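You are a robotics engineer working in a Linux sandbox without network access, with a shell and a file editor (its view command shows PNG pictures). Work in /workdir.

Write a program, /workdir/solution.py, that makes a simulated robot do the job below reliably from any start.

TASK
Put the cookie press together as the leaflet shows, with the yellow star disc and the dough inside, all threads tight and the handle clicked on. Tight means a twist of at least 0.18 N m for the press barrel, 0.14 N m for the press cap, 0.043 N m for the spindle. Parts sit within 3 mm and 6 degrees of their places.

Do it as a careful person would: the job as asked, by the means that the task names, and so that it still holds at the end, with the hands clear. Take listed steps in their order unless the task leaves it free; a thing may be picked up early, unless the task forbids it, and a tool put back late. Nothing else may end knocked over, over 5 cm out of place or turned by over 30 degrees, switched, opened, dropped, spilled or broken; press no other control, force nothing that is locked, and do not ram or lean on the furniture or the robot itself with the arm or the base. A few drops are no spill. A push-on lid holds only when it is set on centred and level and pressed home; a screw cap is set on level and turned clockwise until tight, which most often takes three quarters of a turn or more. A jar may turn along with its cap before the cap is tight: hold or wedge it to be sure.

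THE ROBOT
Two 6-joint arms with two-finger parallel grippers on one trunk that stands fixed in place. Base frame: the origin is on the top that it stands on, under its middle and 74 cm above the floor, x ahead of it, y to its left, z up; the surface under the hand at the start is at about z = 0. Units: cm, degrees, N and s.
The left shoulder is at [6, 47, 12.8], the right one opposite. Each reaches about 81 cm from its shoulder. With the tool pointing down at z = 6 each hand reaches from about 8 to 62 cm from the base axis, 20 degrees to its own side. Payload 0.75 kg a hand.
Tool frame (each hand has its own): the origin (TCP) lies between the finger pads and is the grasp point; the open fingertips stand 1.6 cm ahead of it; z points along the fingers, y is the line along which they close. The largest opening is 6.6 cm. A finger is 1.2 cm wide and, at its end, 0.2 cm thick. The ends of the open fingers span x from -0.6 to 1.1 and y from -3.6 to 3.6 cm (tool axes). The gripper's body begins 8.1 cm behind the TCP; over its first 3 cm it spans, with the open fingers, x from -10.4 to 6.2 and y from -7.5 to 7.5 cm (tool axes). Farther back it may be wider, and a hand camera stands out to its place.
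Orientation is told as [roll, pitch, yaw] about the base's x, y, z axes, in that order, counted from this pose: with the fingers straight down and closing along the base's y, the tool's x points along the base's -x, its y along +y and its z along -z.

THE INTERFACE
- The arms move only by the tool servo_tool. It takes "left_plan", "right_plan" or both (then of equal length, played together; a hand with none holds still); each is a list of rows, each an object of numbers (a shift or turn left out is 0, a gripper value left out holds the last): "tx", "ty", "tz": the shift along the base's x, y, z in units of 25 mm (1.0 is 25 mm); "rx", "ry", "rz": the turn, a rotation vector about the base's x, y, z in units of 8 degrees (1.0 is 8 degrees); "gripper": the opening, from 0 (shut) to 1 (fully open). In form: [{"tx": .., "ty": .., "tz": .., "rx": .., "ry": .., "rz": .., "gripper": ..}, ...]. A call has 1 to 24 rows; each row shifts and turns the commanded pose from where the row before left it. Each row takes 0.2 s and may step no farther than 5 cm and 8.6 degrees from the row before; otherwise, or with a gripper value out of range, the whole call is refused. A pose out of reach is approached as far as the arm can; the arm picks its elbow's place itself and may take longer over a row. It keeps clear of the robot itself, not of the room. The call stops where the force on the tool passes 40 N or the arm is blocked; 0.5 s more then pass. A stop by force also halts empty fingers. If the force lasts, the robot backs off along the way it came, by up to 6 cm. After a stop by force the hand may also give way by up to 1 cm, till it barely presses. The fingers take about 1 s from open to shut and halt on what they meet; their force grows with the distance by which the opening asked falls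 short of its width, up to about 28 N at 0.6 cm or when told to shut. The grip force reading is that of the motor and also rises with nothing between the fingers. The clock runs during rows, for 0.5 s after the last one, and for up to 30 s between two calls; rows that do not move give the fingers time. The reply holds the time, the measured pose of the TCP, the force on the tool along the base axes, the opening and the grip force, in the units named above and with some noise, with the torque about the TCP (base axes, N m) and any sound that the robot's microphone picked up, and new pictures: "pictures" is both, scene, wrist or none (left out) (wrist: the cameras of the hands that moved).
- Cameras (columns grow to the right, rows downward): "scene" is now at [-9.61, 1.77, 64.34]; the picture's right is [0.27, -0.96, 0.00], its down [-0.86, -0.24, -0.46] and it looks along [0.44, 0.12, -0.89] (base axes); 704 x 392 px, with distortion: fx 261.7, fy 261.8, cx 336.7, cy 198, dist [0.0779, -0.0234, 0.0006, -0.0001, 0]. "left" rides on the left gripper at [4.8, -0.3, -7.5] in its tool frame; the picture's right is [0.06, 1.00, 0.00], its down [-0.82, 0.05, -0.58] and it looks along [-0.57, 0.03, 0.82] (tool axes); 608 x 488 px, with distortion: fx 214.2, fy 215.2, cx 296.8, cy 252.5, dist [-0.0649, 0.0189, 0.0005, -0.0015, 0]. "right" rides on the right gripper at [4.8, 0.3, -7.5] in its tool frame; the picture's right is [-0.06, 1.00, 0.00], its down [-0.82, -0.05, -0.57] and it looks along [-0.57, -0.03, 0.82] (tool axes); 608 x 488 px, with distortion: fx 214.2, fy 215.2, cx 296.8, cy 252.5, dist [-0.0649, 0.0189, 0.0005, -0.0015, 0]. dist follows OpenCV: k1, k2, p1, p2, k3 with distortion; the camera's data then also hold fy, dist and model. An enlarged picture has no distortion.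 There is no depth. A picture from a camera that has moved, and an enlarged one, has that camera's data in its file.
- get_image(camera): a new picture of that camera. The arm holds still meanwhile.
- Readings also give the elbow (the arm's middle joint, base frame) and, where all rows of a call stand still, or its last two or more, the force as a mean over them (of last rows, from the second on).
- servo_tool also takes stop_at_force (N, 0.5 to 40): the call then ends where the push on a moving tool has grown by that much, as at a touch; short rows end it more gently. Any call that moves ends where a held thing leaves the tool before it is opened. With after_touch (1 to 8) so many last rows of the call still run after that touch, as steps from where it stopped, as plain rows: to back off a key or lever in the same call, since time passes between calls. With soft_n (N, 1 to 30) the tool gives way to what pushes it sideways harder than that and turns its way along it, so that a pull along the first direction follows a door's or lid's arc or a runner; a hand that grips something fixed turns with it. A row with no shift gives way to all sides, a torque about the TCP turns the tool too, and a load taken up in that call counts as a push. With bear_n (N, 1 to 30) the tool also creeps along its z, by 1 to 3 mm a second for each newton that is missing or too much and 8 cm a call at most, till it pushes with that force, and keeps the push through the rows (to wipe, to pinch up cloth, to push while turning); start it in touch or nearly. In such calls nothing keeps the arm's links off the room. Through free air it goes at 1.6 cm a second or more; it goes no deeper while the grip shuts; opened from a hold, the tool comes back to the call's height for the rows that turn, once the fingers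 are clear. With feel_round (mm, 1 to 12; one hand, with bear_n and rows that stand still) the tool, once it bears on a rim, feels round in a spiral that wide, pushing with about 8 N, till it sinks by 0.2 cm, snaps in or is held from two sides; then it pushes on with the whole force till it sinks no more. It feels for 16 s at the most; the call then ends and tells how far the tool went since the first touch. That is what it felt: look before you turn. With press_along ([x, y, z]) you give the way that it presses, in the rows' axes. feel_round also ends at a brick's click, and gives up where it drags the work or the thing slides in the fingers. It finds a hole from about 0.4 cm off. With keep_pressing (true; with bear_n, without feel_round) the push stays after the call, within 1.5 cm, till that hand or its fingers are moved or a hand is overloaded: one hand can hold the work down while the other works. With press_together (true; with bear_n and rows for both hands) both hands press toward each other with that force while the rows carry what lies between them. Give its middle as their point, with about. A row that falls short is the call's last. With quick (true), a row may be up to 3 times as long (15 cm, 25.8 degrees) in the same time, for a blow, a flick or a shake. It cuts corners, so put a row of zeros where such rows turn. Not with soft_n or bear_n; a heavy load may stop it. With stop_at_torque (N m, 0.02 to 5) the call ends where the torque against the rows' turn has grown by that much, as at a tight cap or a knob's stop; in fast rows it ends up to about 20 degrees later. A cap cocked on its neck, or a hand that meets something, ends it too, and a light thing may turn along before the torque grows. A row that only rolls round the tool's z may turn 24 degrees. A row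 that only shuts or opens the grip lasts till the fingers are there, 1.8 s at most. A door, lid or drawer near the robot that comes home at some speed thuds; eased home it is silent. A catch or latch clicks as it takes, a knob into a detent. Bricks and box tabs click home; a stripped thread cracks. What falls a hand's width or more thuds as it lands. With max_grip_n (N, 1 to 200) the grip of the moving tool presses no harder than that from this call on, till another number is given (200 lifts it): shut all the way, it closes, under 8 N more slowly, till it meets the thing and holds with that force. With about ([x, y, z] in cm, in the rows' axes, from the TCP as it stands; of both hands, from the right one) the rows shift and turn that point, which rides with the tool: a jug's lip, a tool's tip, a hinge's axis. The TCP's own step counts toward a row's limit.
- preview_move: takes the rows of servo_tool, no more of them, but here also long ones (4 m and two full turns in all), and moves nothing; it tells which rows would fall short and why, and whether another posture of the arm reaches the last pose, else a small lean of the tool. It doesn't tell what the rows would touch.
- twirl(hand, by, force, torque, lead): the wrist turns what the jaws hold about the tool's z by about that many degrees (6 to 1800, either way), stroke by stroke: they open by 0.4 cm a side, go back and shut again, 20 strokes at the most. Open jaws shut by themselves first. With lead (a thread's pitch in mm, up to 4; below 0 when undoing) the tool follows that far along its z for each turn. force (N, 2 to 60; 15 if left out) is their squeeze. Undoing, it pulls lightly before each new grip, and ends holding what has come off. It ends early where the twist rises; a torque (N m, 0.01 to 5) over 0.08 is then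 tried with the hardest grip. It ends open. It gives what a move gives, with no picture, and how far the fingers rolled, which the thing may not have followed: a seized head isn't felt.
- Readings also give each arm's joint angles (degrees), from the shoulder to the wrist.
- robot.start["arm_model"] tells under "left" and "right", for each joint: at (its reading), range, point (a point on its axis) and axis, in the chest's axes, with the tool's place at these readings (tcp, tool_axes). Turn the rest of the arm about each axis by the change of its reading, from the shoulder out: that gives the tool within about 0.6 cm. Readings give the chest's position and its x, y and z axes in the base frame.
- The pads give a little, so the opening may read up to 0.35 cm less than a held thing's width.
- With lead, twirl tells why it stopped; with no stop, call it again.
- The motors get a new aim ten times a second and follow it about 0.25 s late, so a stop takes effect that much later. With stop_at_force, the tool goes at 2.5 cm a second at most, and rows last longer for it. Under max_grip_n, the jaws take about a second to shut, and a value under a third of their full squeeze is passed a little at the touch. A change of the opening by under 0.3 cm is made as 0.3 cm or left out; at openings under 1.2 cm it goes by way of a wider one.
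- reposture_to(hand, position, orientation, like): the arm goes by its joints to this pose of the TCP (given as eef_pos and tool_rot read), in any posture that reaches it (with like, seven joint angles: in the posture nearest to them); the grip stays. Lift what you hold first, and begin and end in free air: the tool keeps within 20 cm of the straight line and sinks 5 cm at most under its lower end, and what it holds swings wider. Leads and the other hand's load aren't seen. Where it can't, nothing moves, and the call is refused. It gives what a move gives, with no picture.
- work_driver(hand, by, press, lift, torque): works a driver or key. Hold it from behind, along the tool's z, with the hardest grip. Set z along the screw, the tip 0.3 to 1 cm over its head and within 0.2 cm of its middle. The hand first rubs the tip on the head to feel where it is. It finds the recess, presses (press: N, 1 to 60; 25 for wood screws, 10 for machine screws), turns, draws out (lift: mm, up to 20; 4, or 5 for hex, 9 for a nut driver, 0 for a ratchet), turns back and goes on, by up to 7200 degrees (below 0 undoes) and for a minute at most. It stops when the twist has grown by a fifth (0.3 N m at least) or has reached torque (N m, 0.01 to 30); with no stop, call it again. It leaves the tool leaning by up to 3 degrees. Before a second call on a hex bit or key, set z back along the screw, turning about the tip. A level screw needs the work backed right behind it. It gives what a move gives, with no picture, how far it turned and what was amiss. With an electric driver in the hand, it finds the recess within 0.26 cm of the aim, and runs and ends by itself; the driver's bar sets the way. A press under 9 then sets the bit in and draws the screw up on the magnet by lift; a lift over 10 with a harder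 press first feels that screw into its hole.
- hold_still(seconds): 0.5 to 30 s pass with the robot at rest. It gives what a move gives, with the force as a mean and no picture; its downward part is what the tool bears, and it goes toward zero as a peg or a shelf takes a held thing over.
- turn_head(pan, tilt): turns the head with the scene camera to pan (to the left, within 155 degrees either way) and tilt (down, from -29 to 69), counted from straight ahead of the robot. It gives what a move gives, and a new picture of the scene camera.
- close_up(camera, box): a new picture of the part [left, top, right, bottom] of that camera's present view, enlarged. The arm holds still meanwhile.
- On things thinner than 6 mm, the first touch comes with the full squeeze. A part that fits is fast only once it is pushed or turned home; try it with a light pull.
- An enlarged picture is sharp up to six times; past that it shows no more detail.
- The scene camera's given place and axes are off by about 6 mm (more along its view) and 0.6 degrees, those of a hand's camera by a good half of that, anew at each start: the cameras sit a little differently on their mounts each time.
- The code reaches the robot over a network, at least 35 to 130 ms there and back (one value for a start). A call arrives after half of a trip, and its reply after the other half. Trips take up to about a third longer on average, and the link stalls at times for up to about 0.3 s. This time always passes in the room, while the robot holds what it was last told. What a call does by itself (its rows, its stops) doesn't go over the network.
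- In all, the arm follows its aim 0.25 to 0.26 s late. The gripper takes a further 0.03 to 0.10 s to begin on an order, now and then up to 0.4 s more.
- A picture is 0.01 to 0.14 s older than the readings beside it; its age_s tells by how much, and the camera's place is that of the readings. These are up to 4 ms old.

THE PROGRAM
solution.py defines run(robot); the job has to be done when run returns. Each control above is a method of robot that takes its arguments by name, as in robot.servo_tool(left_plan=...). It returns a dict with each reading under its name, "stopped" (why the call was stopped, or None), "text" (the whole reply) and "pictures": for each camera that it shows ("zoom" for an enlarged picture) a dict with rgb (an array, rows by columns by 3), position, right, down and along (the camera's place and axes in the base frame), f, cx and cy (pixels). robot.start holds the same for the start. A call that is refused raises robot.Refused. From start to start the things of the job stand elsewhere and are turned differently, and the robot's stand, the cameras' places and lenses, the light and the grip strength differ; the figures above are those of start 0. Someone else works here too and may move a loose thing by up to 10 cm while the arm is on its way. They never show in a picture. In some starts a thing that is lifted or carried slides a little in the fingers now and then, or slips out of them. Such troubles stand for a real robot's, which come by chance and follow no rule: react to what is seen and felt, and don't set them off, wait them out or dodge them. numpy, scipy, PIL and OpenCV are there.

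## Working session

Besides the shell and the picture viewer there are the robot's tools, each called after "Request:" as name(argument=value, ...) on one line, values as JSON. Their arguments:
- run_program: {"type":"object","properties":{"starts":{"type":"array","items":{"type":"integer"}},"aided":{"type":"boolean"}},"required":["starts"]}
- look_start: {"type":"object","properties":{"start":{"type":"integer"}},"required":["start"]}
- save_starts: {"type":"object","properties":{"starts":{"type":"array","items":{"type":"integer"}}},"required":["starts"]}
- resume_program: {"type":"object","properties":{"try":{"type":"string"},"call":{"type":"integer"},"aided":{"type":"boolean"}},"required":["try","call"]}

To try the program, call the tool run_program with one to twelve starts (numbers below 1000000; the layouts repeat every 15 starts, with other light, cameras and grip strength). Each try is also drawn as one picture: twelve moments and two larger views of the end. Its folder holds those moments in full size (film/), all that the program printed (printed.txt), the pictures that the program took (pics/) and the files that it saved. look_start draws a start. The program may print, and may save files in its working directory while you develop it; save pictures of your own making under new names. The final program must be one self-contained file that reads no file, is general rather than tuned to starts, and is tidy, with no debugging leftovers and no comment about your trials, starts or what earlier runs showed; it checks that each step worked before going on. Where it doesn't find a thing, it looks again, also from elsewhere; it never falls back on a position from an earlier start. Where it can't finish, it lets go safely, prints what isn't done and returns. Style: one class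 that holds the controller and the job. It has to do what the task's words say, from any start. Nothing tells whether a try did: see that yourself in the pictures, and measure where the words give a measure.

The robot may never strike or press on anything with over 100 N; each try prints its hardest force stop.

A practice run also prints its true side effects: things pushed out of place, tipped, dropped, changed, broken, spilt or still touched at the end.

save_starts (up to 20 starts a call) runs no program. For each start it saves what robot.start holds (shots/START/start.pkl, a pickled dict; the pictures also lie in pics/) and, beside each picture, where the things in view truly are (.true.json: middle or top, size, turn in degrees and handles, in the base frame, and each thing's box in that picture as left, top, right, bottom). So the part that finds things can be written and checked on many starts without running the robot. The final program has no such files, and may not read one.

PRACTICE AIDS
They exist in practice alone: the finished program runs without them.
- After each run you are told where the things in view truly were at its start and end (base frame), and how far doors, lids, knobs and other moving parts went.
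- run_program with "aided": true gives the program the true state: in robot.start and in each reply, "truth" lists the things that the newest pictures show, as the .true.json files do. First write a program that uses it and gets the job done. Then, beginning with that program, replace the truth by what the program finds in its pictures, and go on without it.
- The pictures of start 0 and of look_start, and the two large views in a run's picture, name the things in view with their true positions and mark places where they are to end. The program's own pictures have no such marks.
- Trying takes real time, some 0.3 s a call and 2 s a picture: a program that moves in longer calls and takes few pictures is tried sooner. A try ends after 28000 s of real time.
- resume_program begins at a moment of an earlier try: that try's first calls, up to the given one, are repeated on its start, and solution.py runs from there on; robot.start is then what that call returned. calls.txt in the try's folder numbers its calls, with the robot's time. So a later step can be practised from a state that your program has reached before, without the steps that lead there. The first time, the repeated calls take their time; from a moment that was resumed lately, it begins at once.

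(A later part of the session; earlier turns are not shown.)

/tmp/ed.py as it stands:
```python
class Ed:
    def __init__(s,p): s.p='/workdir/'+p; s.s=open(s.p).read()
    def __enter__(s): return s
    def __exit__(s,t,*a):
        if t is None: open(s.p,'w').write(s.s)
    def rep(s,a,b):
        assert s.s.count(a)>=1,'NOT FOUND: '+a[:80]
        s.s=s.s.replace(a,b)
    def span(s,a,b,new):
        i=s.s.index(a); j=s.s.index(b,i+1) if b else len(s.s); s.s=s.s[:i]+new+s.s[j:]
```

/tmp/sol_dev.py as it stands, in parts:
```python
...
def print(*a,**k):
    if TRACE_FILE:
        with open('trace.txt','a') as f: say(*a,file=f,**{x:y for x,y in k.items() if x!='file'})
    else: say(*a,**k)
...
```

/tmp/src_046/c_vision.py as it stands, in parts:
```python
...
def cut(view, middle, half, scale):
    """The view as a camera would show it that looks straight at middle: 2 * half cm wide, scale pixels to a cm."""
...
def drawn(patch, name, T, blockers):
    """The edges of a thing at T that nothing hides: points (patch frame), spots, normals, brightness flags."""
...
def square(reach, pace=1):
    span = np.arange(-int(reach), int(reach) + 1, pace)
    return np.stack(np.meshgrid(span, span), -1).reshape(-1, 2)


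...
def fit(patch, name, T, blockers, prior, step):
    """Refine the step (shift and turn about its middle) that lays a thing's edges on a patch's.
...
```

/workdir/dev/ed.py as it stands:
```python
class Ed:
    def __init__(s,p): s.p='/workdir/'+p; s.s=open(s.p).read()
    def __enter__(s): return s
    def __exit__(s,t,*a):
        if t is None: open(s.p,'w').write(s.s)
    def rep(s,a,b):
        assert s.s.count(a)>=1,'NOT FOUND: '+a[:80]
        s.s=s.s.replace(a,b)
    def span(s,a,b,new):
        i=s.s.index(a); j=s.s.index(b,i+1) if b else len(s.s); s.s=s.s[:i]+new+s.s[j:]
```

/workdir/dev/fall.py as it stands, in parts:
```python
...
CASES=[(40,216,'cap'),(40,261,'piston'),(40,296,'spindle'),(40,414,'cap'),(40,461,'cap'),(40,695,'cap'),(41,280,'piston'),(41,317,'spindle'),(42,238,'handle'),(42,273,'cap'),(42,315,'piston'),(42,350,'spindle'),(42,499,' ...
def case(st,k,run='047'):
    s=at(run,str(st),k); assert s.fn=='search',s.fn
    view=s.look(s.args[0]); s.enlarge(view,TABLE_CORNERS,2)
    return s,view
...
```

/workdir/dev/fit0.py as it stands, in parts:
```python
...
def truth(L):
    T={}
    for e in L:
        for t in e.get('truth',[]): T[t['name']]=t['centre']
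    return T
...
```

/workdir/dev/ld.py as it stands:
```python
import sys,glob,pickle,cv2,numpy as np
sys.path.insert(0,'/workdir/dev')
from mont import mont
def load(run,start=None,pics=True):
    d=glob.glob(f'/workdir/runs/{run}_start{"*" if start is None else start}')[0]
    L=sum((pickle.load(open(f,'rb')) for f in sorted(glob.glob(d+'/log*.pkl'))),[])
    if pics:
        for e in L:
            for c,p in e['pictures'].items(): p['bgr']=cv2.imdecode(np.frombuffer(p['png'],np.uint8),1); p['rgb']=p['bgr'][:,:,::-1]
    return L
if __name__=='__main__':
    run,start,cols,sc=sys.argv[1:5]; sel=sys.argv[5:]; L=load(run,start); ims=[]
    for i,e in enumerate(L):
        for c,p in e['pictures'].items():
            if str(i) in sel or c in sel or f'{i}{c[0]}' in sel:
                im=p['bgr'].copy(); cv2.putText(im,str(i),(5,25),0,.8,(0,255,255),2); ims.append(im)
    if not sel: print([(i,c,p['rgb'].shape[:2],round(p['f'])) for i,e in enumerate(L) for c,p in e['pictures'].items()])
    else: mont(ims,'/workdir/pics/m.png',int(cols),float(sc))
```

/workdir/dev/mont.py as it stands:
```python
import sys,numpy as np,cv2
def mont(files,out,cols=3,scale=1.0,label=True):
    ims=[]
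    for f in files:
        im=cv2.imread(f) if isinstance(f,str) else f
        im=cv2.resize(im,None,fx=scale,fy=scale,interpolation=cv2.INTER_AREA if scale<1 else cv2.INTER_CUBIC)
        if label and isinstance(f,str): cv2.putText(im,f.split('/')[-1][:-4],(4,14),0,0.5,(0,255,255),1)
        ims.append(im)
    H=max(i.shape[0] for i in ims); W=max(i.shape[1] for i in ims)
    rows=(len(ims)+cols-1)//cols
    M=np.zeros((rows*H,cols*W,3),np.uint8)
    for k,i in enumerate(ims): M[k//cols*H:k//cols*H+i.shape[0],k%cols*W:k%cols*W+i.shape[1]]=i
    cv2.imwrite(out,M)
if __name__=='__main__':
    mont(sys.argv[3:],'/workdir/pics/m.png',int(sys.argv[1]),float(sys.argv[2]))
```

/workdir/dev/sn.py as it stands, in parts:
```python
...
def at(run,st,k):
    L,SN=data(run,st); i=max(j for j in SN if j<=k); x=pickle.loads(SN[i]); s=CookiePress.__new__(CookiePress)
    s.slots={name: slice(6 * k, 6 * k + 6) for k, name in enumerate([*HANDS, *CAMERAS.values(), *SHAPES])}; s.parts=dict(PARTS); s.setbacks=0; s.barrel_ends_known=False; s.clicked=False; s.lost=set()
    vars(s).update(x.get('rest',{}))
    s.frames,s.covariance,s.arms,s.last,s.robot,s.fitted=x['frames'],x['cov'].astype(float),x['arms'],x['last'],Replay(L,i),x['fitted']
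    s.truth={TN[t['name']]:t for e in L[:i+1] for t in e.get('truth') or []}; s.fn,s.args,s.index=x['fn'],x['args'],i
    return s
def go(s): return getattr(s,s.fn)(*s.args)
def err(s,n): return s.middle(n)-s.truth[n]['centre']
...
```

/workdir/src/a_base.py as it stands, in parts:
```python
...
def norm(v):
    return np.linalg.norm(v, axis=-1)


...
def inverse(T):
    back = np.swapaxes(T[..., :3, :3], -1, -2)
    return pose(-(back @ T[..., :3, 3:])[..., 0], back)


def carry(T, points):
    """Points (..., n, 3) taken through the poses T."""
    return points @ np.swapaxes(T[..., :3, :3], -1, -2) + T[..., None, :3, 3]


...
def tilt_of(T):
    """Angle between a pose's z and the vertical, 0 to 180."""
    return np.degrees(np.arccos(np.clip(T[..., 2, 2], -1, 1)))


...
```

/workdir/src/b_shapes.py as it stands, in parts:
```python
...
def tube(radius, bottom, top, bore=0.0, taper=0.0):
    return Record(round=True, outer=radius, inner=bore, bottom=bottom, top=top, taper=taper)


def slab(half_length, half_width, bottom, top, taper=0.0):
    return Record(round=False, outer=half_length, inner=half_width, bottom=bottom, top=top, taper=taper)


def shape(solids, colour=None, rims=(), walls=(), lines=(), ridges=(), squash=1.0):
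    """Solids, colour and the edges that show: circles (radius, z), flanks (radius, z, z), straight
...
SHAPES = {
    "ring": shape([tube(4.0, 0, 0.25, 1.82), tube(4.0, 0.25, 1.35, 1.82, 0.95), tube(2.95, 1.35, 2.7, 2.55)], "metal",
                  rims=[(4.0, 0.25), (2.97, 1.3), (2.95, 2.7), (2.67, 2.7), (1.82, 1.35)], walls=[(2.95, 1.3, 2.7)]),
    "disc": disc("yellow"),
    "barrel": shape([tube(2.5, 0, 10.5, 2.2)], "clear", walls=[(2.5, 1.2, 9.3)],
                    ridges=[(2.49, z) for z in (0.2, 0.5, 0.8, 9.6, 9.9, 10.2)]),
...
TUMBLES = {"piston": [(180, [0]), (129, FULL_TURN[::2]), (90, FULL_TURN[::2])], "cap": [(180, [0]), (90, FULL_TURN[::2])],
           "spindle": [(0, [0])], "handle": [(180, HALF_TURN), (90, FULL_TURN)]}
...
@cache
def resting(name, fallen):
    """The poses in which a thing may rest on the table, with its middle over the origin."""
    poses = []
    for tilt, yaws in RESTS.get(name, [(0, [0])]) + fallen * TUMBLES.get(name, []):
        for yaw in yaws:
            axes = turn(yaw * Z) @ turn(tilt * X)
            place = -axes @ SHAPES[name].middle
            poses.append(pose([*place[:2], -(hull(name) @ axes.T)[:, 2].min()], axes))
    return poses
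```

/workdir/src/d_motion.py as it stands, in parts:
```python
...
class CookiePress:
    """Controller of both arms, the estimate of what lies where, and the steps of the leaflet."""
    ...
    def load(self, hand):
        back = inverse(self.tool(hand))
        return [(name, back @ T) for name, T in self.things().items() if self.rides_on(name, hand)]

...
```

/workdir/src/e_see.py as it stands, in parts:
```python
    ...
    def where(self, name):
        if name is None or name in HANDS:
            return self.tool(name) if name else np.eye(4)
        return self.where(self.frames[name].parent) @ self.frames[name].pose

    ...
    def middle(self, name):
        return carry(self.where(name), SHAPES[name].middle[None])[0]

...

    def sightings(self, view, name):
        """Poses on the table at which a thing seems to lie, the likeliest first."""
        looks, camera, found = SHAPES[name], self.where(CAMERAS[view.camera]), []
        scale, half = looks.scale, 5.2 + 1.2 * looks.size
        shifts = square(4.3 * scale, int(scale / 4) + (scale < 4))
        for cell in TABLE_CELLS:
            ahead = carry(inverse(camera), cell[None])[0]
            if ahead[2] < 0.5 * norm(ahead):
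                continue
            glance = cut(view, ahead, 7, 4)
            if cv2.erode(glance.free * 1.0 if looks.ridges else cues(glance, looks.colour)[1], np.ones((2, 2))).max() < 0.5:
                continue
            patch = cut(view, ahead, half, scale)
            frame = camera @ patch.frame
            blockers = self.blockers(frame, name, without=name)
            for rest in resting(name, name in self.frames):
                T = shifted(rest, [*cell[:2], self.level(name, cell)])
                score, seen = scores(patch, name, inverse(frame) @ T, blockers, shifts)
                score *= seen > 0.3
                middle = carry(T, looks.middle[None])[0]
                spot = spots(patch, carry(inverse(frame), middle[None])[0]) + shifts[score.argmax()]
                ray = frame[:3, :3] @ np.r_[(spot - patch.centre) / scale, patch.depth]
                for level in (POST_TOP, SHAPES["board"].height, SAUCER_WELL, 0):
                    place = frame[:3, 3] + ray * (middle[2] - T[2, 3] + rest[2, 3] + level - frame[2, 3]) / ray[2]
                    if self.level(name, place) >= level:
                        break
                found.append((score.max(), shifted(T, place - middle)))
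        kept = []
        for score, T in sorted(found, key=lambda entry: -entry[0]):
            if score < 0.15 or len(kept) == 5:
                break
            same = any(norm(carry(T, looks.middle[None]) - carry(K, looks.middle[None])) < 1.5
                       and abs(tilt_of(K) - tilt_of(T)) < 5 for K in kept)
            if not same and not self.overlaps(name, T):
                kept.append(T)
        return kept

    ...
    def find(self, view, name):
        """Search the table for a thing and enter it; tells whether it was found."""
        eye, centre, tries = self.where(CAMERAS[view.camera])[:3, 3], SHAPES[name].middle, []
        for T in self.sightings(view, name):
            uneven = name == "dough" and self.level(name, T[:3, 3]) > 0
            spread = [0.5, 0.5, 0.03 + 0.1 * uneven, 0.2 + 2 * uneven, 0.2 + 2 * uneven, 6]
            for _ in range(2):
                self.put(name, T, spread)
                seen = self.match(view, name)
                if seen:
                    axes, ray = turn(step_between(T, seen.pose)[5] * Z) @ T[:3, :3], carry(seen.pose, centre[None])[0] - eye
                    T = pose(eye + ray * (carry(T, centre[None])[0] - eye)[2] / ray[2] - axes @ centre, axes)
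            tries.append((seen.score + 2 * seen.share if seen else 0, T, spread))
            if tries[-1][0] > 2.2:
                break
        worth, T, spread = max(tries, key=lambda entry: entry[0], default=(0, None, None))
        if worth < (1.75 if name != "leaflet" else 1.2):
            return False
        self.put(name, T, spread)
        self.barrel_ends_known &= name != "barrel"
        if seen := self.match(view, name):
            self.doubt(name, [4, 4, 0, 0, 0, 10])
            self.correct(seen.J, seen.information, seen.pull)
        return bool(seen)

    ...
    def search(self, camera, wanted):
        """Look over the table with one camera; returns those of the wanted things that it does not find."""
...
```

```bash
cd /workdir; sed -n '331,$p' src/f_job.py; cat dev/exp.py dev/fall.py dev/fall2.py
```

```text
        """Bring the held part over the press, line it up by eye, and lower it; lift and aim anew if it meets the rim."""
        part = PARTS[name]
        tools = self.placings(hand, self.where("ring")[:3, 3] + (part.rim + 0.2) * Z)
        costs = np.abs(solve(hand, tools)[:, 5] + 150) / 60 * bool(part.turns)
        if self.approach(hand, tools, costs, 1.3, ("ring", *self.riders("ring"))) is None:
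            raise Setback(f"the {hand} hand cannot bring the {name} to the press")
        self.line_up(hand, 0.03, 0.7)
        for doubt, aside in ((0.03, 0), (0.3, 0), (0.1, 0.15), (0.1, -0.15)):
            shift = aside * self.tool(hand)[:3, 0]
            self.line_up(hand, doubt, 0.25, shift)
            bottom = part.lands - 0.4 * bool(part.turns or name == "handle")
            self.creep(hand, shifted(self.aim(hand, bottom), shift), 0.4 if name == "dough" else 0.2)
            if part.turns:
                self.bear(hand, part.push / 3)
            if name == "spindle" or self.height_on_press(name) > part.entered:
                self.doubt(name, [0, 0, 0.3, 0, 1, 0])
                self.check_hold(hand)
            if self.height_on_press(name) < part.entered or self.caught(hand):
                return
        raise Setback(f"the {name} does not go in")

    def caught(self, hand):
        """Lift the held part a little. If the press comes along, its thread has caught after all: set it back, and say so."""
        landed = self.tool(hand)
        self.creep(hand, shifted(landed, max(1, PARTS[self.held(hand)].rim + 0.7 - self.where(self.held(hand))[2, 3]) * Z))
        self.doubt("ring", [0.15, 0.15, 0.6, 1, 1, 0])
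        self.observe(hand, "ring", *self.topmost())
        lifted = self.where("ring")[2, 3] > 0.45
        self.settle("ring")
        if lifted:
            self.creep(hand, shifted(landed, -0.2 * Z), 0.2)
        return lifted

    def line_up(self, hand, doubt, gap, shift=0.0):
        """Look at the held part and the press, and bring the one over the other with a gap."""
        name = self.held(hand)
        self.doubt("ring", [doubt, doubt, 0, 0, 0, 0])
        found = self.check_hold(hand, "ring", *self.topmost())
        if not any(found.get(other) for other in ("ring", *self.fitted)):
            raise Setback("the press is not where it was")
        self.creep(hand, shifted(self.aim(hand, PARTS[name].rim + gap), shift), 0.3)

    def height_on_press(self, name):
        """How high a part's underside is in the press; infinite if it is elsewhere."""
        place = self.where(name)[:3, 3] - self.where("ring")[:3, 3]
        return place[2] if norm(place[:2]) < 2.5 and name != "ring" else np.inf

    def mount(self, hand, name):
        """Let go of a part that is on the press, which may have slid a little under it."""
        self.bear(hand, 0)
        T = inverse(self.where("ring")) @ self.where(name)
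        self.doubt("ring", (0.1 + norm(T[:2, 3])) * np.array([1, 1, 0, 0, 0, 0]))
        height = max(T[2, 3], PARTS[name].seat) if not self.fast else PARTS[name].seat
        self.put(name, pose(height * Z, swing(T[:3, 2], Z) @ T[:3, :3]), SEATED, "ring")
        self.set_fingers(hand, PARTS[name].width + (0.55 if name == "piston" else 2.6))

    def over(self, hand, name, height):
        """The tool pose nearest to the present one that points straight down at a height on a part's axis."""
        axes = self.tool(hand)[:3, :3]
        return pose(carry(self.where(name), height * Z[None])[0], swing(axes[:, 2], -Z) @ axes)

    def roll_back(self, hand, name):
        self.roll(hand, JOINT_LOW[5] + 8 - self.joints(hand)[5])
        found = self.observe(hand, "ring", name)
        if not (found["ring"] or found[name]):
            raise Setback("the press is not where it was")

    def regrip(self, hand, name):
        """Let go of the part on the press, roll the hand back and take the part afresh."""
        self.mount(hand, name)
        self.rise(hand, 0.8)
        self.roll_back(hand, name)
        self.creep(hand, self.over(hand, name, PARTS[name].grip))
        self.grip(hand, name)

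    def plug(self, hand, name):
        """Set the tapering fingers into the barrel's mouth, where they can push and twist without sliding."""
        self.unplug(hand)
        self.withdraw(hand, name)
        self.set_fingers(hand, 1.6)
        self.roll_back(hand, name)
        self.creep(hand, self.over(hand, name, SHAPES[name].height + 1), 1, within=0.1)
        if self.creep(hand, self.over(hand, name, SHAPES[name].height - 3), 0.3):
            raise Setback(f"the fingers do not meet the {name}")
        self.bear(hand, PARTS[name].push)

    def unplug(self, hand):
        if self.width(hand) < 2:
            self.bear(hand, 0)
            self.set_fingers(hand, 0)
            self.doubt("ring", [0.4, 0.4, 0, 0, 0, 0])

    def screw(self, hand, name, wanted, regrip):
        """Turn a part clockwise, stroke by stroke, while a push keeps the foot from turning along, until the twist
        exceeds that of the running thread by what is wanted; tells whether it got there."""
        part, twists = PARTS[name], []
        while True:
            self.bear(hand, part.push * np.interp(self.turned - part.turns, [-part.turns, -400, 150, 550], [0.5, 1, 1, 1.45]))
            while (stroke := min(JOINT_HIGH[5] - 4 - self.joints(hand)[5], 66 if self.turned < part.turns - 130 else 33)) > 10:
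                self.roll(hand, stroke, THREAD_PITCH)
                self.turned += stroke
                twists.append(self.twist(hand))
                self.twists.append(twists[-1])
                if len(twists) > 1 and len(self.twists) > 5 and np.mean(twists[-2:]) - np.percentile(self.twists, 20) > wanted:
                    return True
            if self.turned > part.turns + 800:
                return False
            regrip(hand, name)

    def press_home(self, hand):
        """Push ever harder until a snap is heard, or the hand slides; tells whether it was heard."""
        start = self.tool(hand)[2, 3]
        for force in range(8, 33, 3):
            if not self.clicked and self.tool(hand)[2, 3] > start - 0.45:
                self.bear(hand, force)
        return self.clicked

    def click(self, hand):
        """Press the handle home: as it is held, and failing that with the fingertips on its hub."""
        if not self.press_home(hand):
            self.mount(hand, "handle")
            self.withdraw(hand, "handle")
            self.set_fingers(hand, 0.8)
            self.see(hand, "handle")
            for gap in (0.5, -0.4):
                self.creep(hand, self.over(hand, "handle", SHAPES["handle"].height + FINGER_TIP + gap), 0.25)
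            self.press_home(hand)
            self.bear(hand, 0)
        return self.clicked

    def lift_out(self, hand):
        """Take the held part off the press and set it down."""
        name = self.held(hand)
        if self.height_on_press(name) < PARTS[name].rim + 1:
            self.creep(hand, shifted(self.tool(hand), (PARTS[name].rim + 1.3 - self.height_on_press(name)) * Z))
        self.set_down(hand)

    def due(self):
        return next((name for name in STEPS if name not in self.fitted), None)

    def fasten(self, hand, name):
        """Screw or click the held part on. One that misses its thread comes out again; the barrel, then, was on its head."""
        tight = 1.25 * PARTS[name].tight + 0.015
        if name == "handle":
            self.fast = self.click(hand)
        elif name != "barrel":
            self.fast = self.screw(hand, name, tight, self.regrip)
        elif ((self.turned or self.height_on_press(name) > PARTS[name].seat + 0.25)
              and self.screw(hand, name, tight / 2, self.regrip)):
            self.mount(hand, name)
            self.plug(hand, name)
            self.fast = self.screw(hand, name, tight, self.plug)
            self.unplug(hand)
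        if not self.fast and self.held(hand) and name != "handle":
            self.turned = 0
            self.lift_out(hand)
            if name == "barrel":
                self.turn_over(name)
        if not self.fast:
            raise Setback(f"the {name} does not take hold")

    def fit_part(self, name):
        """One step of the leaflet; it goes on where an earlier attempt has left the part."""
        part = PARTS[name]
        if self.rides_on(name, "ring"):
            hand = None if self.fast else self.reach(name)
        else:
            self.turned, self.twists, self.clicked, self.fast = 0, [], False, not (part.turns or name == "handle")
            self.prepare()
            hand = self.fetch(name)
            self.insert(hand, name)
        if not self.fast:
            self.fasten(hand, name)
        if hand and self.held(hand):
            self.mount(hand, name)
        if not self.in_place(name, hand):
            self.lose(name)
            raise Setback(f"the {name} is not in its place")
        self.fitted.append(name)

    def in_place(self, name, hand):
        """Whether the hand's camera, or else the head's, sees a part in its place in the press."""
        if hand:
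            self.withdraw(hand, "ring")
            if self.observe(hand, "ring", name)[name]:
                return True
            self.park(hand)
        return self.observe("scene", "ring", name)[name]

    # ---- the whole job

    def stand_back(self, hand):
        """Get a hand empty and out of the way, with what it held safe on the table or on the press."""
        name = self.held(hand)
        if self.arms[hand].adrift:
            self.anchor(hand)
        if name and abs(self.width(hand) - self.hold.width) > 0.55:
            self.lose(name)
        elif name and self.height_on_press(name) < PARTS[name].rim and (self.turned or self.fast):
            self.mount(hand, name)
        elif name:
            self.lift_out(hand)
        for _ in range(12):
            if self.clearance(hand, self.joints(hand)[None], self.width(hand))[0] < 1.2:
                self.rise(hand, 1.5)
        self.park(hand)
        self.anchor(hand)

    def persist(self, step, *arguments):
        """Carry out a step; after a setback, stand back, look over the table again and begin it anew."""
        for self.setbacks in range(ATTEMPTS):
            try:
                for hand in HANDS:
                    self.stand_back(hand)
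                self.survey()
                return step(*arguments)
            except Setback as setback:
                print(f"Setback: {setback}.")
        raise Setback("too many setbacks")

    def assemble(self):
        for hand in HANDS:
            self.fold_away(hand)
        for hand in HANDS:
            self.persist(self.calibrate, hand)
        for name in STEPS:
            self.persist(self.fit_part, name)
        for hand in HANDS:
            self.stand_back(hand)

    def give_up(self, reason):
        """Leave the hands empty, lowering a thing where it is if it has no better place, and say what is not done."""
        for hand in HANDS:
            with suppress(Setback):
                self.stand_back(hand)
            with suppress(Setback):
                if name := self.held(hand):
                    self.anchor(hand)
                    self.creep(hand, shifted(self.tool(hand), -self.where(name)[2, 3] * Z))
                    self.attach(name, None)
                    self.set_fingers(hand, FULL_OPENING)
                    self.withdraw(hand, name)
        print(f"Stopped: {reason}. Not fitted: {', '.join(name for name in STEPS if name not in self.fitted) or 'nothing'}.")


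def run(robot):
    press = CookiePress(robot)
    try:
        press.assemble()
    except Setback as setback:
        press.give_up(setback)
# test bed for recovery: let go of each part on its way to the press, then get a straight hold of it again
follow0=CookiePress.follow
def follow(s,h,path):
    n=s.held(h)
    if not(getattr(s,'inject',0) and n): return follow0(s,h,path)
    s.inject=0; k=int(RNG.uniform(.3,.9)*len(path))+1
    servo1=s.servo
    def sv(hand,rows,**o):
        rows=[dict(r) for r in rows[:-1]]; rows[max(len(rows)-2,0)]['gripper']=min((s.width(h)+1.2)/6.6,1); servo1(hand,rows,**o)
    s.servo=sv
    try: follow0(s,h,path[:k+1])
    finally: del s.servo
    print('LET GO',n,'at',s.where(n)[:3,3]); s.lose(n); s.servo(h,[{}]*3)
    t=s.robot.truth.get(n); print('LANDED',n,t['centre'],t['tilt'])
    raise Setback('let go')
CookiePress.follow=follow
def trial(s,n,drop):
    s.prepare() if not hasattr(s,'prep') else 0; s.prep=1
    h=s.fetch(n); print('GOT',n)
    if not drop: return s.set_down(h)
    s.inject=1
    with suppress(Setback): s.approach(h,s.placings(h,s.where('ring')[:3,3]+(PARTS[n].rim+.2)*Z),np.zeros(36),1.3,('ring',))
def assemble(s):
    global RNG; RNG=np.random.default_rng(int(abs(s.last['left_eef_pos'][0])*100))
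    for h in HANDS: s.fold_away(h)
    for h in HANDS: s.persist(s.calibrate,h)
    for n in ('handle','cap','piston','spindle'): s.persist(trial,s,n,True)
    for n in ('handle','cap','piston','spindle'):
        try: s.persist(trial,s,n,False)
        except Setback as e: print('FAILED',n)
CookiePress.assemble=assemble
ATTEMPTS=3
def survey(s):
    missing=[name for name in SEARCH_ORDER]
    if s.pan!=0: s.face(0)
    missing=s.search('scene',missing)
    if missing: print('MISSING',[(n,s.robot.truth[n]['centre'],s.robot.truth[n]['tilt']) for n in missing])
CookiePress.survey=survey; traced('survey',show_survey)
# cases of fallen things: (run,start,call,name)
from sn import *
CASES=[(40,216,'cap'),(40,261,'piston'),(40,296,'spindle'),(40,414,'cap'),(40,461,'cap'),(40,695,'cap'),(41,280,'piston'),(41,317,'spindle'),(42,238,'handle'),(42,273,'cap'),(42,315,'piston'),(42,350,'spindle'),(42,499,'cap'),(42,605,'cap'),(43,243,'handle'),(43,310,'piston'),(43,357,'spindle'),(43,516,'handle')]
def case(st,k,run='047'):
    s=at(run,str(st),k); assert s.fn=='search',s.fn
    view=s.look(s.args[0]); s.enlarge(view,TABLE_CORNERS,2)
    return s,view
def true_T(s,n):
    t=s.truth[n]; return true_pose(n,t)
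if __name__=='__main__':
    from mont import mont
    ims=[]
    for st,k,n in CASES:
        s,view=case(st,k); t=s.truth[n]
        p=cut(view,carry(inverse(s.where('scene camera')),np.array([t['centre']]))[0],6.5,20)
        im=np.clip(p.image[:,:,::-1]*135,0,255).astype(np.uint8).copy(); cv2.putText(im,'%d %d %s t%d %.0f'%(st,k,n[:3],t['tilt'],p.sharpness),(2,12),0,.45,(0,255,255),1); ims.append(im)
    mont(ims,'/workdir/pics/m.png',6,1)
from fall import *
import sys,time
from mont import mont
exec(open('trace.py').read().split("def picture_of")[1].split("match0=")[0].join(["def picture_of",""]))
m0=CookiePress.match; M=[]
def match(s,v,n):
    x=m0(s,v,n); M.append((x,s.where(n))); return x
CookiePress.match=match
ims=[]
for st,k,n in CASES:
    if n not in sys.argv[1:]: continue
    s,view=case(st,k); t=s.truth[n]; M.clear(); t0=time.time()
    r=s.find(view,n)
    print(st,k,n,t['tilt'],r,err(s,n).round(1),'%.0f'%tilt_of(s.where(n)),'%.0fs'%(time.time()-t0),'|',' '.join('t%.0f d%.0f %.2f/%.2f'%(tilt_of(T),norm(carry(T,SHAPES[n].middle[None])[0]-t['centre']),x.score,x.share) for x,T in M[1::2] if x))
    for x,T in M[1::2][:int(os.environ.get('N',2))]:
        if x: ims.append(picture_of(x.patch,[(n,x.T,x.blockers)],260,'%d %d t%.0f %.2f %.2f'%(st,k,tilt_of(T),x.score,x.share)))
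mont(ims,'/workdir/pics/m.png',6,1)
```

```bash
cd /workdir; cat dev/sn.py; cat dev/trace.py | head -100; cat mk.sh t.sh ih.sh; ls tries 2>/dev/null | tail -3; df -h /workdir | tail -1
```

```text
# s=at(run,start,k): state just before the observe/search whose pictures end at or contain call k
import gzip,pickle,sys,os,cv2,numpy as np,functools,glob
from ld import load
src=''.join(open(f).read() for f in sorted(glob.glob('/workdir/src/*.py')))+open('/workdir/dev/harness.py').read()
exec(compile(src,'src','exec'))
class Replay:
    Refused=type('Refused',(Exception,),{})
    def __init__(s,L,i): s.L=L; s.i=i-1
    def __getattr__(s,name):
        if name=='log': raise AttributeError
        def f(**kw):
            s.i+=1; e=s.L[s.i]; assert e['name']==name,(s.i,e['name'],name)
            return e|{'pictures':{c:p|{'rgb':cv2.imdecode(np.frombuffer(p['png'],np.uint8),1)[:,:,::-1]} for c,p in e['pictures'].items()}}
        return f
@functools.lru_cache(2)
def data(run,st): return load(run,st,False),pickle.load(gzip.open('/workdir/runs/%s_start%s/snap.gz'%(run,st)))
def at(run,st,k):
    L,SN=data(run,st); i=max(j for j in SN if j<=k); x=pickle.loads(SN[i]); s=CookiePress.__new__(CookiePress)
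    s.slots={name: slice(6 * k, 6 * k + 6) for k, name in enumerate([*HANDS, *CAMERAS.values(), *SHAPES])}; s.parts=dict(PARTS); s.setbacks=0; s.barrel_ends_known=False; s.clicked=False; s.lost=set()
    vars(s).update(x.get('rest',{}))
    s.frames,s.covariance,s.arms,s.last,s.robot,s.fitted=x['frames'],x['cov'].astype(float),x['arms'],x['last'],Replay(L,i),x['fitted']
    s.truth={TN[t['name']]:t for e in L[:i+1] for t in e.get('truth') or []}; s.fn,s.args,s.index=x['fn'],x['args'],i
    return s
def go(s): return getattr(s,s.fn)(*s.args)
def err(s,n): return s.middle(n)-s.truth[n]['centre']
def inhand(s,n): T=s.frames[n].pose; return np.r_[T[:3,3]+PARTS[n].grip*T[:3,2],T[:2,2]*57.3]
def traced(name,show=None):
    f=getattr(CookiePress,name)
    def g(s,*a,**k):
        t0=time.process_time()
        r=f(s,*a,**k)
        txt=show(s,r,*a) if show else ''
        if txt is not None: print('#%d %s(%s)'%(len(s.robot.log)-1,name,','.join(x if isinstance(x,str) else '%.0f'%x for x in a if isinstance(x,(str,int,float)))),txt,'[%.0fs]'%(time.process_time()-t0) if time.process_time()-t0>4 else '')
        return r
    setattr(CookiePress,name,g)
def est_err(s,n):
    last=[e for e in s.robot.log[-12:] if e.get('truth')]
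    t=next((t for e in last[::-1] for t in e['truth'] if TN[t['name']]==n),None)
    if not t or n not in s.frames: return None
    return s.middle(n)-t['centre'],t
def show_obs(s,r,cam,*close):
    o=''.join(' %s%s'%(n[:3],{True:'+',False:'!',None:'?'}[v]) for n,v in r.items() if v is not None or n in close)
    for n in close:
        e=est_err(s,n)
        if e: o+=' | %s err %s tilt %.1f/%s'%(n,e[0],tilt_of(s.where(n)),e[1]['tilt'])
        if n in s.frames and s.frames[n].parent in HANDS:
            T=s.frames[n].pose; o+=' inhand %s %s'%(T[:3,3]+s.hold.grip*T[:3,2],T[:2,2]*57.3)
    return o
def show_survey(s,r):
    o=''
    for n in s.things():
        t=s.robot.truth.get(n)
        if t and n not in('leaflet','board'):
            d=s.middle(n)-t['centre']
            dt=tilt_of(s.where(n))-abs(t['tilt'])
            if norm(d)>.5 or abs(dt)>8 or n in TUMBLES and t['tilt']>8: o+=' %s%s tilt %.0f/%s'%(n,d.round(1),tilt_of(s.where(n)),t['tilt'])
    return o
def hand_state(s,h): return 'tcp %s j6 %.0f F %.0f tw %.2f w %.2f'%(s.tool(h)[:3,3],s.joints(h)[5],s.push(h),s.twist(h),s.width(h))
traced('observe',show_obs); traced('survey',show_survey)
traced('calibrate',lambda s,r,h:'%s sd %s'%(s.arms[h].offsets,np.sqrt(np.diag(s.covariance)[s.slots[CAMERAS[h]]])))
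traced('approach',lambda s,r,h,*a:'None' if r is None else 'to %s lean %.0f q %s'%(r[:3,3],180-tilt_of(r),s.joints(h).round()))
traced('creep',lambda s,r,h,T,*a:None if r and norm(s.miss(h,T)[0][:2])<.1 and abs(s.miss(h,T)[0][2])<.4 else '%s miss %s '%(r,s.miss(h,T)[0][:5])+hand_state(s,h))
for n in('grip','roll','bear','mount'): traced(n,lambda s,r,h,*a:hand_state(s,h))
traced('choose_site',lambda s,r:r)
for n in('take','set_down','fit_part','lose'): traced(n)
traced('caught',lambda s,r,h:r)
traced('insert',lambda s,r,h,n:'height %.2f true %s'%(s.height_on_press(n),s.robot.truth.get(n,{}).get('centre')))
traced('in_place',lambda s,r,*a:r)
SNAP={}
def snapped(name):
    f=getattr(CookiePress,name)
    def g(s,*a):
        SNAP[len(s.robot.log)]=pickle.dumps(dict(fn=name,args=a,frames=s.frames,cov=s.covariance.astype('f4'),arms=s.arms,last={k:v for k,v in s.last.items() if k!='pictures'},fitted=s.fitted,rest={k:v for k,v in vars(s).items() if k not in('robot','last','frames','covariance','arms','fitted')}))
        return f(s,*a)
    setattr(CookiePress,name,g)
snapped('observe'); snapped('search'); snapped('look') if 0 else None
import os
os.makedirs('dbg',exist_ok=True)
def picture_of(p,m,zoom=1.,lab=''):
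    im=np.clip(p.image[:,:,::-1]*135,0,255).astype(np.uint8); im[~p.free]//=2
    k=zoom/len(im); im=cv2.resize(im,(int(zoom),int(zoom)),interpolation=cv2.INTER_CUBIC)
    for name,T,bl in m:
        e=drawn(p,name,T,bl)
        for u in (e.at+.5)*k-.5: cv2.circle(im,(int(u[0]*16),int(u[1]*16)),12,(0,255,0),-1,cv2.LINE_AA,4)
    cv2.putText(im,lab,(2,12),0,.4,(0,255,255),1); return im
match0=CookiePress.match
def match(s,view,name):
    x=match0(s,view,name)
    if x and hasattr(s.robot,'log'):
        k=len(s.robot.log)-1; s.count=getattr(s,'count',0)+1
        cv2.imwrite('dbg/%04d_%s_%04d.jpg'%(k,name.replace(' ',''),s.count),picture_of(x.patch,[('gripped dough' if name=='dough' and s.frames[name].parent in HANDS else name,x.T,x.blockers)],300,'%d %s sc%.2f sh%.2f se%.2f su%.0f'%(k,name[:3],x.score,x.share,x.seen,x.surprise)))
    return x
CookiePress.match=match
servo0=CookiePress.servo
def servo(s,h,rows,**k):
    servo0(s,h,rows,**k); s.robot.log[-1]['joint']=(h,s.arms[h].command.copy(),s.reading(h),s.arms[h].sag.copy(),s.held(h))
CookiePress.servo=servo
def show_ends(s,r,h):
    t=s.robot.truth.get('barrel')
    return 'ends %s'%(np.round(LIPS[-8:],2)) + (' WRONG END' if t and s.where('barrel')[:3,2]@true_pose('barrel',t)[:3,2]<0 else '')
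LIPS=[]; lip0=lip
def lip(*a):
    LIPS.append(lip0(*a)); return LIPS[-1]
traced('tell_ends',show_ends)
def run(robot):
    global TRACE_FILE; TRACE_FILE=True
    R=Proxy(robot); t0=time.process_time()
    try:
        if 'RESUME' in globals():
            S=pickle.load(__import__('gzip').open('/workdir/runs/%s/snap.gz'%RESUME[0])); d=pickle.loads(S[RESUME[1]+1])
            s=CookiePress.__new__(CookiePress); s.robot,s.last=R,R.start; s.random=np.random.default_rng(0)
            s.lost,s.hold=set(),None; s.site,s.pan,s.barrel_ends_known,s.parts,s.setbacks,s.turned,s.twists,s.clicked,s.fast=None,0,True,dict(PARTS),0,0,[],False,False
            s.slots={name: slice(6 * k, 6 * k + 6) for k, name in enumerate([*HANDS, *CAMERAS.values(), *SHAPES])}
            vars(s).update(d.get('rest',{})); s.frames,s.covariance,s.arms,s.fitted=d['frames'],d['cov'].astype(float),d['arms'],d['fitted']
            experiment(s)
        else: CookiePress(R).assemble()
    except Exception: say(*[l.replace('  File "solution.py", line','') for l in traceback.format_exc().split('\n') if not l.startswith('    ') and ', in g' not in l],sep=' | ')
    finally: R.save(); __import__('gzip').open('snap.gz','wb',1).write(pickle.dumps(SNAP)); pickle.dump({f:open('dbg/'+f,'rb').read() for f in os.listdir('dbg')},open('dbg.pkl','wb')); __import__('shutil').rmtree('dbg'); say('cpu %.0f calls %d'%(time.process_time()-t0,len(R.log)))
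#!/bin/bash
cd /workdir; cat src/*.py dev/harness.py dev/trace.py > solution.py; python3 -m pyflakes solution.py 2>/dev/null | head; python3 -c "import solution"
#!/bin/bash
# t.sh RUN START [from to] : brief trace, or the full lines between two calls
f=/workdir/runs/$1_start$2/trace.txt
if [ -z "$3" ]; then grep -E "Setback|WRONG|LANDED|GOT|FAILED|MISSING|caught|^  #|fit_part|insert|lose|in_place.*(False|None)|set_down|Trace|not done" $f | cut -c1-${W:-130} | awk '{printf "%s%s", $0, (/insert|set_down/?" ":"\n")}'
else awk -v a=$3 -v b=$4 '{ if (match($0,/#[0-9]+/)) n=substr($0,RSTART+1,RLENGTH-1)+0; if (n>=a && n<=b) print }' $f | sed -E 's/ +/ /g; s/\[ /[/g; s/ \]/]/g' | cut -c1-${W:-240}; fi
#!/bin/bash
grep inhand /workdir/runs/$1_start$2/trace.txt | sed -E 's/^(#[0-9]+).*\| ([a-z]+) err[^|]*inhand/\1 \2/; s/ +/ /g; s/\[ /[/g; s/ \]/]/g' | awk '{ if ($2!=l) printf "\n"; l=$2; printf "%s; ", $0}'; echo
/dev/vda        252G  4.6G   77G   6% /
```

```bash
cd /workdir/dev; python3 - <<'EOF'
from ed import Ed
with Ed('src/e_see.py') as e:
    e.rep("""            if tries[-1][0] > 2.2:
                break
""","""            if tries[-1][0] > 2.2 and not fallen:
                break
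""")
    e.rep("""        for T in self.sightings(view, name):
""","""        fallen = name in self.frames and name in TUMBLES
        for T in self.sightings(view, name, fallen):
""")
    e.rep("def sightings(self, view, name):","def sightings(self, view, name, fallen):")
    e.rep("resting(name, name in self.frames)","resting(name, fallen)")
    e.rep("len(kept) == 5:","len(kept) == 5 + 5 * fallen:")
EOF
cat > fall3.py <<'EOF'
from fall import *
import sys,time
m0=CookiePress.match; M=[]
def match(s,v,n):
    x=m0(s,v,n); M.append((x,s.where(n))); return x
CookiePress.match=match
for st,k,n in CASES:
    if n not in sys.argv[1:]: continue
    s,view=case(st,k); t=s.truth[n]; M.clear(); t0=time.time()
    r=s.find(view,n)
    print(st,k,n,t['tilt'],r,err(s,n).round(1),'%.0f'%tilt_of(s.where(n)),'%.0fs'%(time.time()-t0),'|',' '.join('t%.0f d%.0f %.2f/%.2f/%d'%(tilt_of(T),norm(carry(T,SHAPES[n].middle[None])[0]-t['centre']),x.score,x.share,len(drawn(x.patch,n,x.T,x.blockers).at)) for x,T in M[1::2] if x and x.score+2*x.share>1.3))
EOF
python3 fall3.py piston cap
```

```text
40 216 cap 9 True [ 0.4  0.1 -0.4] 0 9s | t0 d1 0.73/0.62/116 t180 d1 0.52/0.52/104
40 261 piston 0 True [ 0.2  0.1 -0.1] 0 16s | t180 d0 0.83/0.71/48 t129 d0 0.75/0.76/49 t0 d0 0.78/0.98/84 t180 d24 0.35/0.78/39 t129 d63 0.32/0.61/84 t129 d35 0.15/0.59/52 t90 d40 0.38/0.67/84 t90 d30 0.38/0.68/84
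40 414 cap 180 True [0.4 0.2 0. ] 180 10s | t180 d0 0.77/0.81/104 t0 d1 0.52/0.50/116 t90 d2 0.47/0.53/95
40 461 cap 88 True [-3.6  2.2 -1.7] 180 11s | t180 d5 0.78/0.80/102 t0 d4 0.55/0.50/115 t90 d4 0.41/0.55/98 t90 d15 0.38/0.55/91 t0 d4 0.53/0.51/116
40 695 cap 86 True [ 4.7 -0.6 -1.7] 180 10s | t180 d5 0.77/0.81/104 t90 d5 0.53/0.53/94 t0 d6 0.52/0.55/116
41 280 piston 0 True [-0.5  0.1 -0.1] 0 19s | t180 d1 0.84/0.69/49 t129 d1 0.63/0.78/49 t0 d0 0.77/0.93/84 t129 d75 0.30/0.59/87 t129 d2 0.39/0.63/60 t129 d73 0.34/0.57/86 t90 d52 0.32/0.58/67 t90 d1 0.25/0.55/63 t90 d57 0.28/0.57/64
42 273 cap 180 True [ 0.1 -0.1  0. ] 180 11s | t180 d0 0.79/0.74/95 t0 d0 0.50/0.47/117 t90 d3 0.30/0.60/107 t90 d4 0.10/0.81/101
42 315 piston 0 True [0.5 0.1 0.1] 129 17s | t180 d1 0.74/0.66/47 t129 d1 0.76/0.95/48 t0 d0 0.75/0.90/83 t90 d39 0.26/0.70/84 t90 d1 0.26/0.54/59 t129 d1 0.29/0.53/61 t129 d37 0.33/0.55/84 t129 d18 0.22/0.62/53 t129 d61 0.32/0.65/83
42 499 cap 85 True [ 4.2  0.3 -1.7] 180 10s | t180 d5 0.81/0.74/102 t0 d5 0.55/0.53/116 t90 d5 0.38/0.49/97 t180 d5 0.81/0.75/102 t90 d4 0.33/0.50/107
42 605 cap 86 True [-3.7 -1.6 -1.7] 180 11s | t180 d4 0.81/0.74/100 t0 d4 0.56/0.51/117 t90 d4 0.41/0.48/95
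43 310 piston 0 True [-0.5  0.1 -0.1] 0 17s | t180 d1 0.81/0.69/49 t0 d0 0.80/0.97/85 t129 d0 0.79/0.68/49 t129 d1 0.49/0.60/60 t90 d33 0.35/0.69/84 t129 d2 0.24/0.59/62 t129 d32 0.39/0.69/85 t129 d37 0.30/0.69/84 t129 d57 0.32/0.61/82 t129 d44 0.33/0.54/52
```

```bash
cd /workdir/dev; python3 fall3.py handle spindle; cat mm.py; cat dbg.py | head -20
```

```text
40 296 spindle 88 True [  5.3 -49.5   0.1] 88 22s | t88 d2 0.23/0.61/86 t88 d11 0.30/0.62/48 t0 d54 0.44/0.47/89 t88 d3 0.30/0.65/83 t88 d53 0.37/0.86/87 t88 d50 0.43/0.88/40
41 317 spindle 88 False [-40.8  40.2   0.1] 88 22s | t0 d33 0.38/0.54/84 t88 d0 0.37/0.74/91 t88 d52 0.33/0.71/87 t0 d23 0.34/0.48/82 t88 d49 0.31/0.61/93 t88 d56 0.46/0.68/37 t88 d51 0.34/0.58/89 t88 d57 0.36/0.93/88 t88 d34 0.30/0.65/87
42 238 handle 90 False [ 0.2 -0.3  0. ] 0 16s | t90 d0 0.42/0.57/109 t0 d1 0.39/0.56/103 t180 d0 0.36/0.52/104 t90 d3 0.48/0.47/109
42 350 spindle 0 True [ 38.5 -33.4  -4.2] 88 18s | t0 d39 0.46/0.53/89 t88 d24 0.33/0.82/28 t0 d0 0.42/0.82/88 t0 d24 0.36/0.54/88 t0 d39 0.41/0.57/89 t88 d51 0.47/0.84/39 t88 d67 0.31/0.64/93 t88 d74 0.32/0.65/93
43 243 handle 90 False [ 12.2 -24.    0. ] 90 14s | t90 d1 0.52/0.56/112
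43 357 spindle 74 False [ 7.7 36.  -1. ] 88 21s | t0 d45 0.36/0.55/89 t0 d31 0.32/0.51/90 t88 d34 0.07/0.74/31 t88 d1 0.28/0.69/68 t0 d44 0.33/0.63/90 t88 d35 0.25/0.54/44 t88 d72 0.33/0.65/93
43 516 handle 90 True [-0.6  0.3  0. ] 90 15s | t90 d1 0.54/0.64/111
# python3 mm.py cols scale run:start:regex ...
import sys,glob,pickle,re,cv2,numpy as np
from mont import mont
ims=[]
for a in sys.argv[3:]:
    run,st,p=a.split(':')
    D=pickle.load(open(f'/workdir/runs/{run}_start{st}/dbg.pkl','rb'))
    ims+=[cv2.imdecode(np.frombuffer(D[f],np.uint8),1) for f in sorted(D) if re.search(p,f)]
print(len(ims)); mont(ims[:30],'/workdir/pics/m.png',int(sys.argv[1]),float(sys.argv[2]))
# python3 dbg.py RUN START cols scale pattern... : overlays of matches
import sys,glob,pickle,re,cv2,numpy as np
from mont import mont
run,start,cols,sc=sys.argv[1:5]
D=pickle.load(open(glob.glob(f'/workdir/runs/{run}_start{start}')[0]+'/dbg.pkl','rb'))
ims=[cv2.imdecode(np.frombuffer(D[f],np.uint8),1) for f in sorted(D) if any(re.search(p,f) for p in sys.argv[5:])]
print(len(ims)); mont(ims[:24],'/workdir/pics/m.png',int(cols),float(sc))
```

```bash
cd /workdir/dev; cat > fall4.py <<'EOF'
from fall import *
from mont import mont
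ims=[]
for st,k,n in CASES:
    if n not in ('handle','spindle'): continue
    s,view=case(st,k); t=s.truth[n]
    print(st,k,n,{a:t[a] for a in t if a in('centre','tilt','turn','size','axis','roll')}, list(t) if st==40 else '')
    p=cut(view,carry(inverse(s.where('scene camera')),np.array([t['centre']]))[0],6.5,28)
    im=np.clip(p.image[:,:,::-1]*135,0,255).astype(np.uint8).copy(); cv2.putText(im,'%d %d %s t%d %.0f'%(st,k,n[:3],t['tilt'],p.sharpness),(2,12),0,.45,(0,255,255),1); ims.append(im)
mont(ims,'/workdir/pics/m.png',4,1)
EOF
python3 fall4.py
```

```text
40 296 spindle {'centre': [32.9, -8.7, 0.7], 'size': [1.6, 1.6, 10.0], 'tilt': 88} ['name', 'centre', 'size', 'yaw', 'tilt', 'foot_top_z']
41 317 spindle {'centre': [31.9, 6.0, 0.7], 'size': [1.6, 1.6, 10.0], 'tilt': 88} 
42 238 handle {'centre': [25.8, -16.8, 1.1], 'size': [8.0, 2.2, 2.3], 'tilt': 90} 
42 350 spindle {'centre': [14.9, -5.8, 5.0], 'size': [1.6, 1.6, 10.0], 'tilt': 0} 
43 243 handle {'centre': [10.3, -9.0, 1.1], 'size': [8.0, 2.2, 2.3], 'tilt': 90} 
43 357 spindle {'centre': [20.8, -8.3, 1.8], 'size': [1.6, 1.6, 10.0], 'tilt': 74} 
43 516 handle {'centre': [9.0, -12.8, 1.1], 'size': [8.0, 2.2, 2.3], 'tilt': 90} 
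```

View /workdir/pics/m.png

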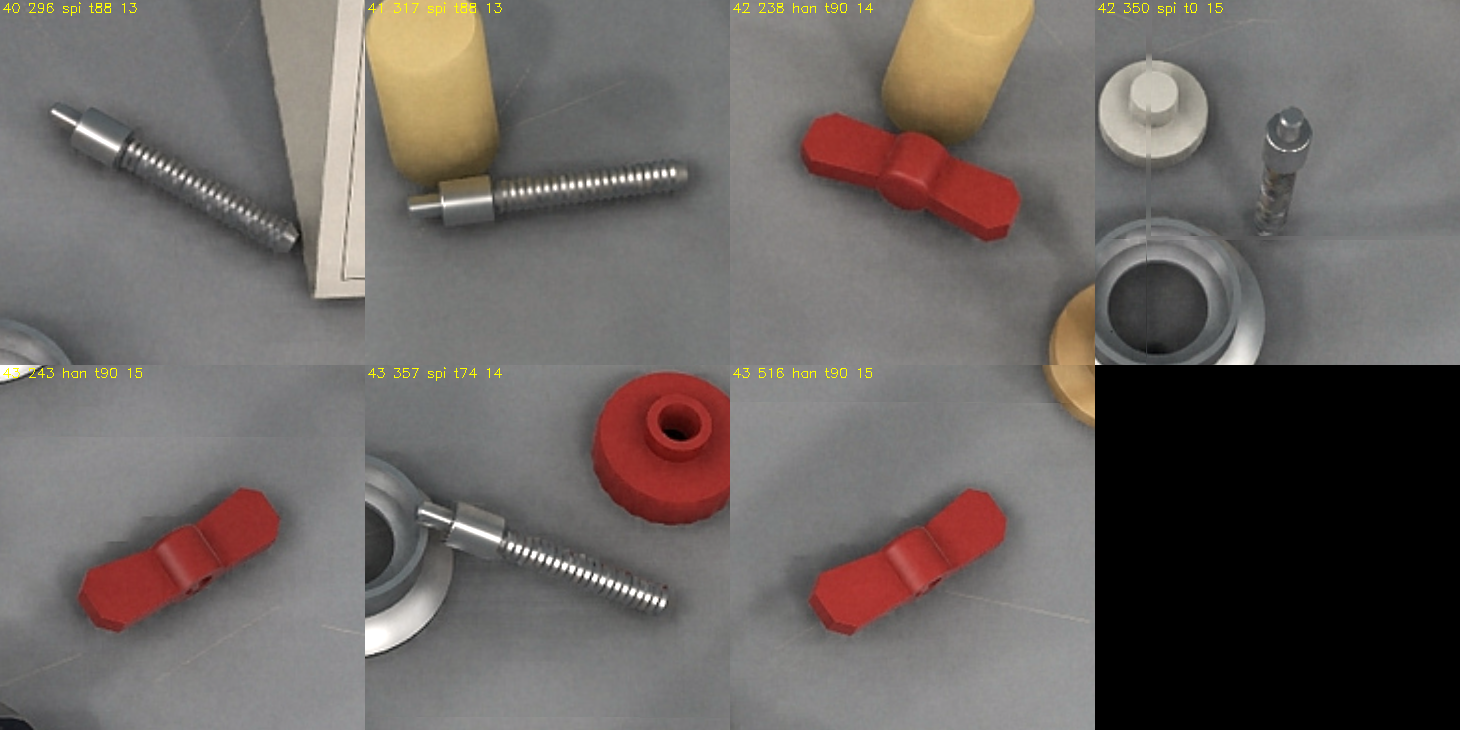

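```bash
cd /workdir/dev; cat > wing.py <<'EOF'
from fall import *
import re
from scipy.optimize import minimize
V=[]
m0=CookiePress.match
def match(s,v,n):
    x=m0(s,v,n)
    if x and n=='handle': M.append(x)
    return x
CookiePress.match=match
for st,k in ((42,238),(43,243),(43,516)):
    M=[]; s,view=case(st,k); s.find(view,'handle'); V.append(M[1])
for run,st in (('046','31'),('046','34'),('046','38'),('047','40'),('047','41')):
    ks=[int(m.group(1)) for l in open(f'/workdir/runs/{run}_start{st}/trace.txt') if (m:=re.search(r'#(\d+) observe\((left|right)[^)]*handle',l))]
    for k in ks[:5:2]+ks[-1:]:
        M=[]; s=at(run,st,k)
        try: go(s); V.append(M[-1])
        except Exception as e: print('x',end='')
pickle.dump([(x.patch,x.T,x.blockers) for x in V],open('/tmp/wing.pkl','wb')); print(len(V),[round(x.share,2) for x in V])
EOF
python3 wing.py; cat > wing2.py <<'EOF'
from sn import *
V=pickle.load(open('/tmp/wing.pkl','rb'))
def model(p):
    a,top,hub,c,d,e,w,L,r,rt,h=p
    W=[(1.0,0),(e,0),(L,d),(L,c),(a,top),(1.0,hub)]
    lines=[((s*x,y,z),(s*x2,y,z2)) for s in(-1,1) for y in(-w,w) for (x,z),(x2,z2) in pairwise(W)]+[((s*x,-w,z),(s*x,w,z)) for s in(-1,1) for x,z in W[1:-1]]
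    SHAPES['handle']=shape([tube(1.1,0,2.3),slab(3.8,w,0,min(hub,c))],'red',rims=[(r,0),(rt,h)],walls=[(r,0,2.1)],lines=lines)
P=np.diag(np.square([.05,.05,.1,1,1,1]))
def val(p):
    model(p); return np.array([fit(pa,'handle',T,b,P*(4 if k<3 else 1),np.zeros(6))[3] for k,(pa,T,b) in enumerate(V)])
p=np.array([3.4,2.1,1.6,1.55,.5,3.4,.45,4,1.1,1.0,2.25]); W=np.r_[3,3,3,np.ones(len(V)-3)]
b=val(p)@W/W.sum(); print(b)
for st in(.16,.08,.04):
    for i in range(len(p)):
        for sg in(1,-1):
            while True:
                q=p.copy(); q[i]+=sg*st*(.5 if i>5 else 1); v=val(q)@W/W.sum()
                if v>b+.001: p,b=q,v
                else: break
    print(p.round(2),b)
print(val(p).round(2))
EOF
python3 wing2.py
```

```text
23 [np.float64(0.57), np.float64(0.56), np.float64(0.64), np.float64(0.79), np.float64(0.64), np.float64(0.72), np.float64(0.77), np.float64(0.78), np.float64(0.7), np.float64(0.8), np.float64(0.76), np.float64(0.78), np.float64(0.74), np.float64(0.78), np.float64(0.74), np.float64(0.81), np.float64(0.76), np.float64(0.79), np.float64(0.81), np.float64(0.79), np.float64(0.68), np.float64(0.78), np.float64(0.8)]
0.6956627404739052
[3.4  2.1  1.6  1.55 0.5  3.4  0.45 4.   0.94 1.   2.01] 0.794852620855365
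[3.4  2.1  1.6  1.55 0.42 3.4  0.45 4.   0.98 1.   2.01] 0.7984886554628138
[3.4  2.1  1.6  1.55 0.42 3.4  0.45 4.   0.98 1.   2.01] 0.7984886554628138
[0.62 0.6  0.59 0.93 0.88 0.79 0.8  0.93 0.91 0.79 0.85 0.95 0.88 0.87 0.76 0.85 0.96 0.93 0.94 0.92 0.9  0.97 0.93]
```

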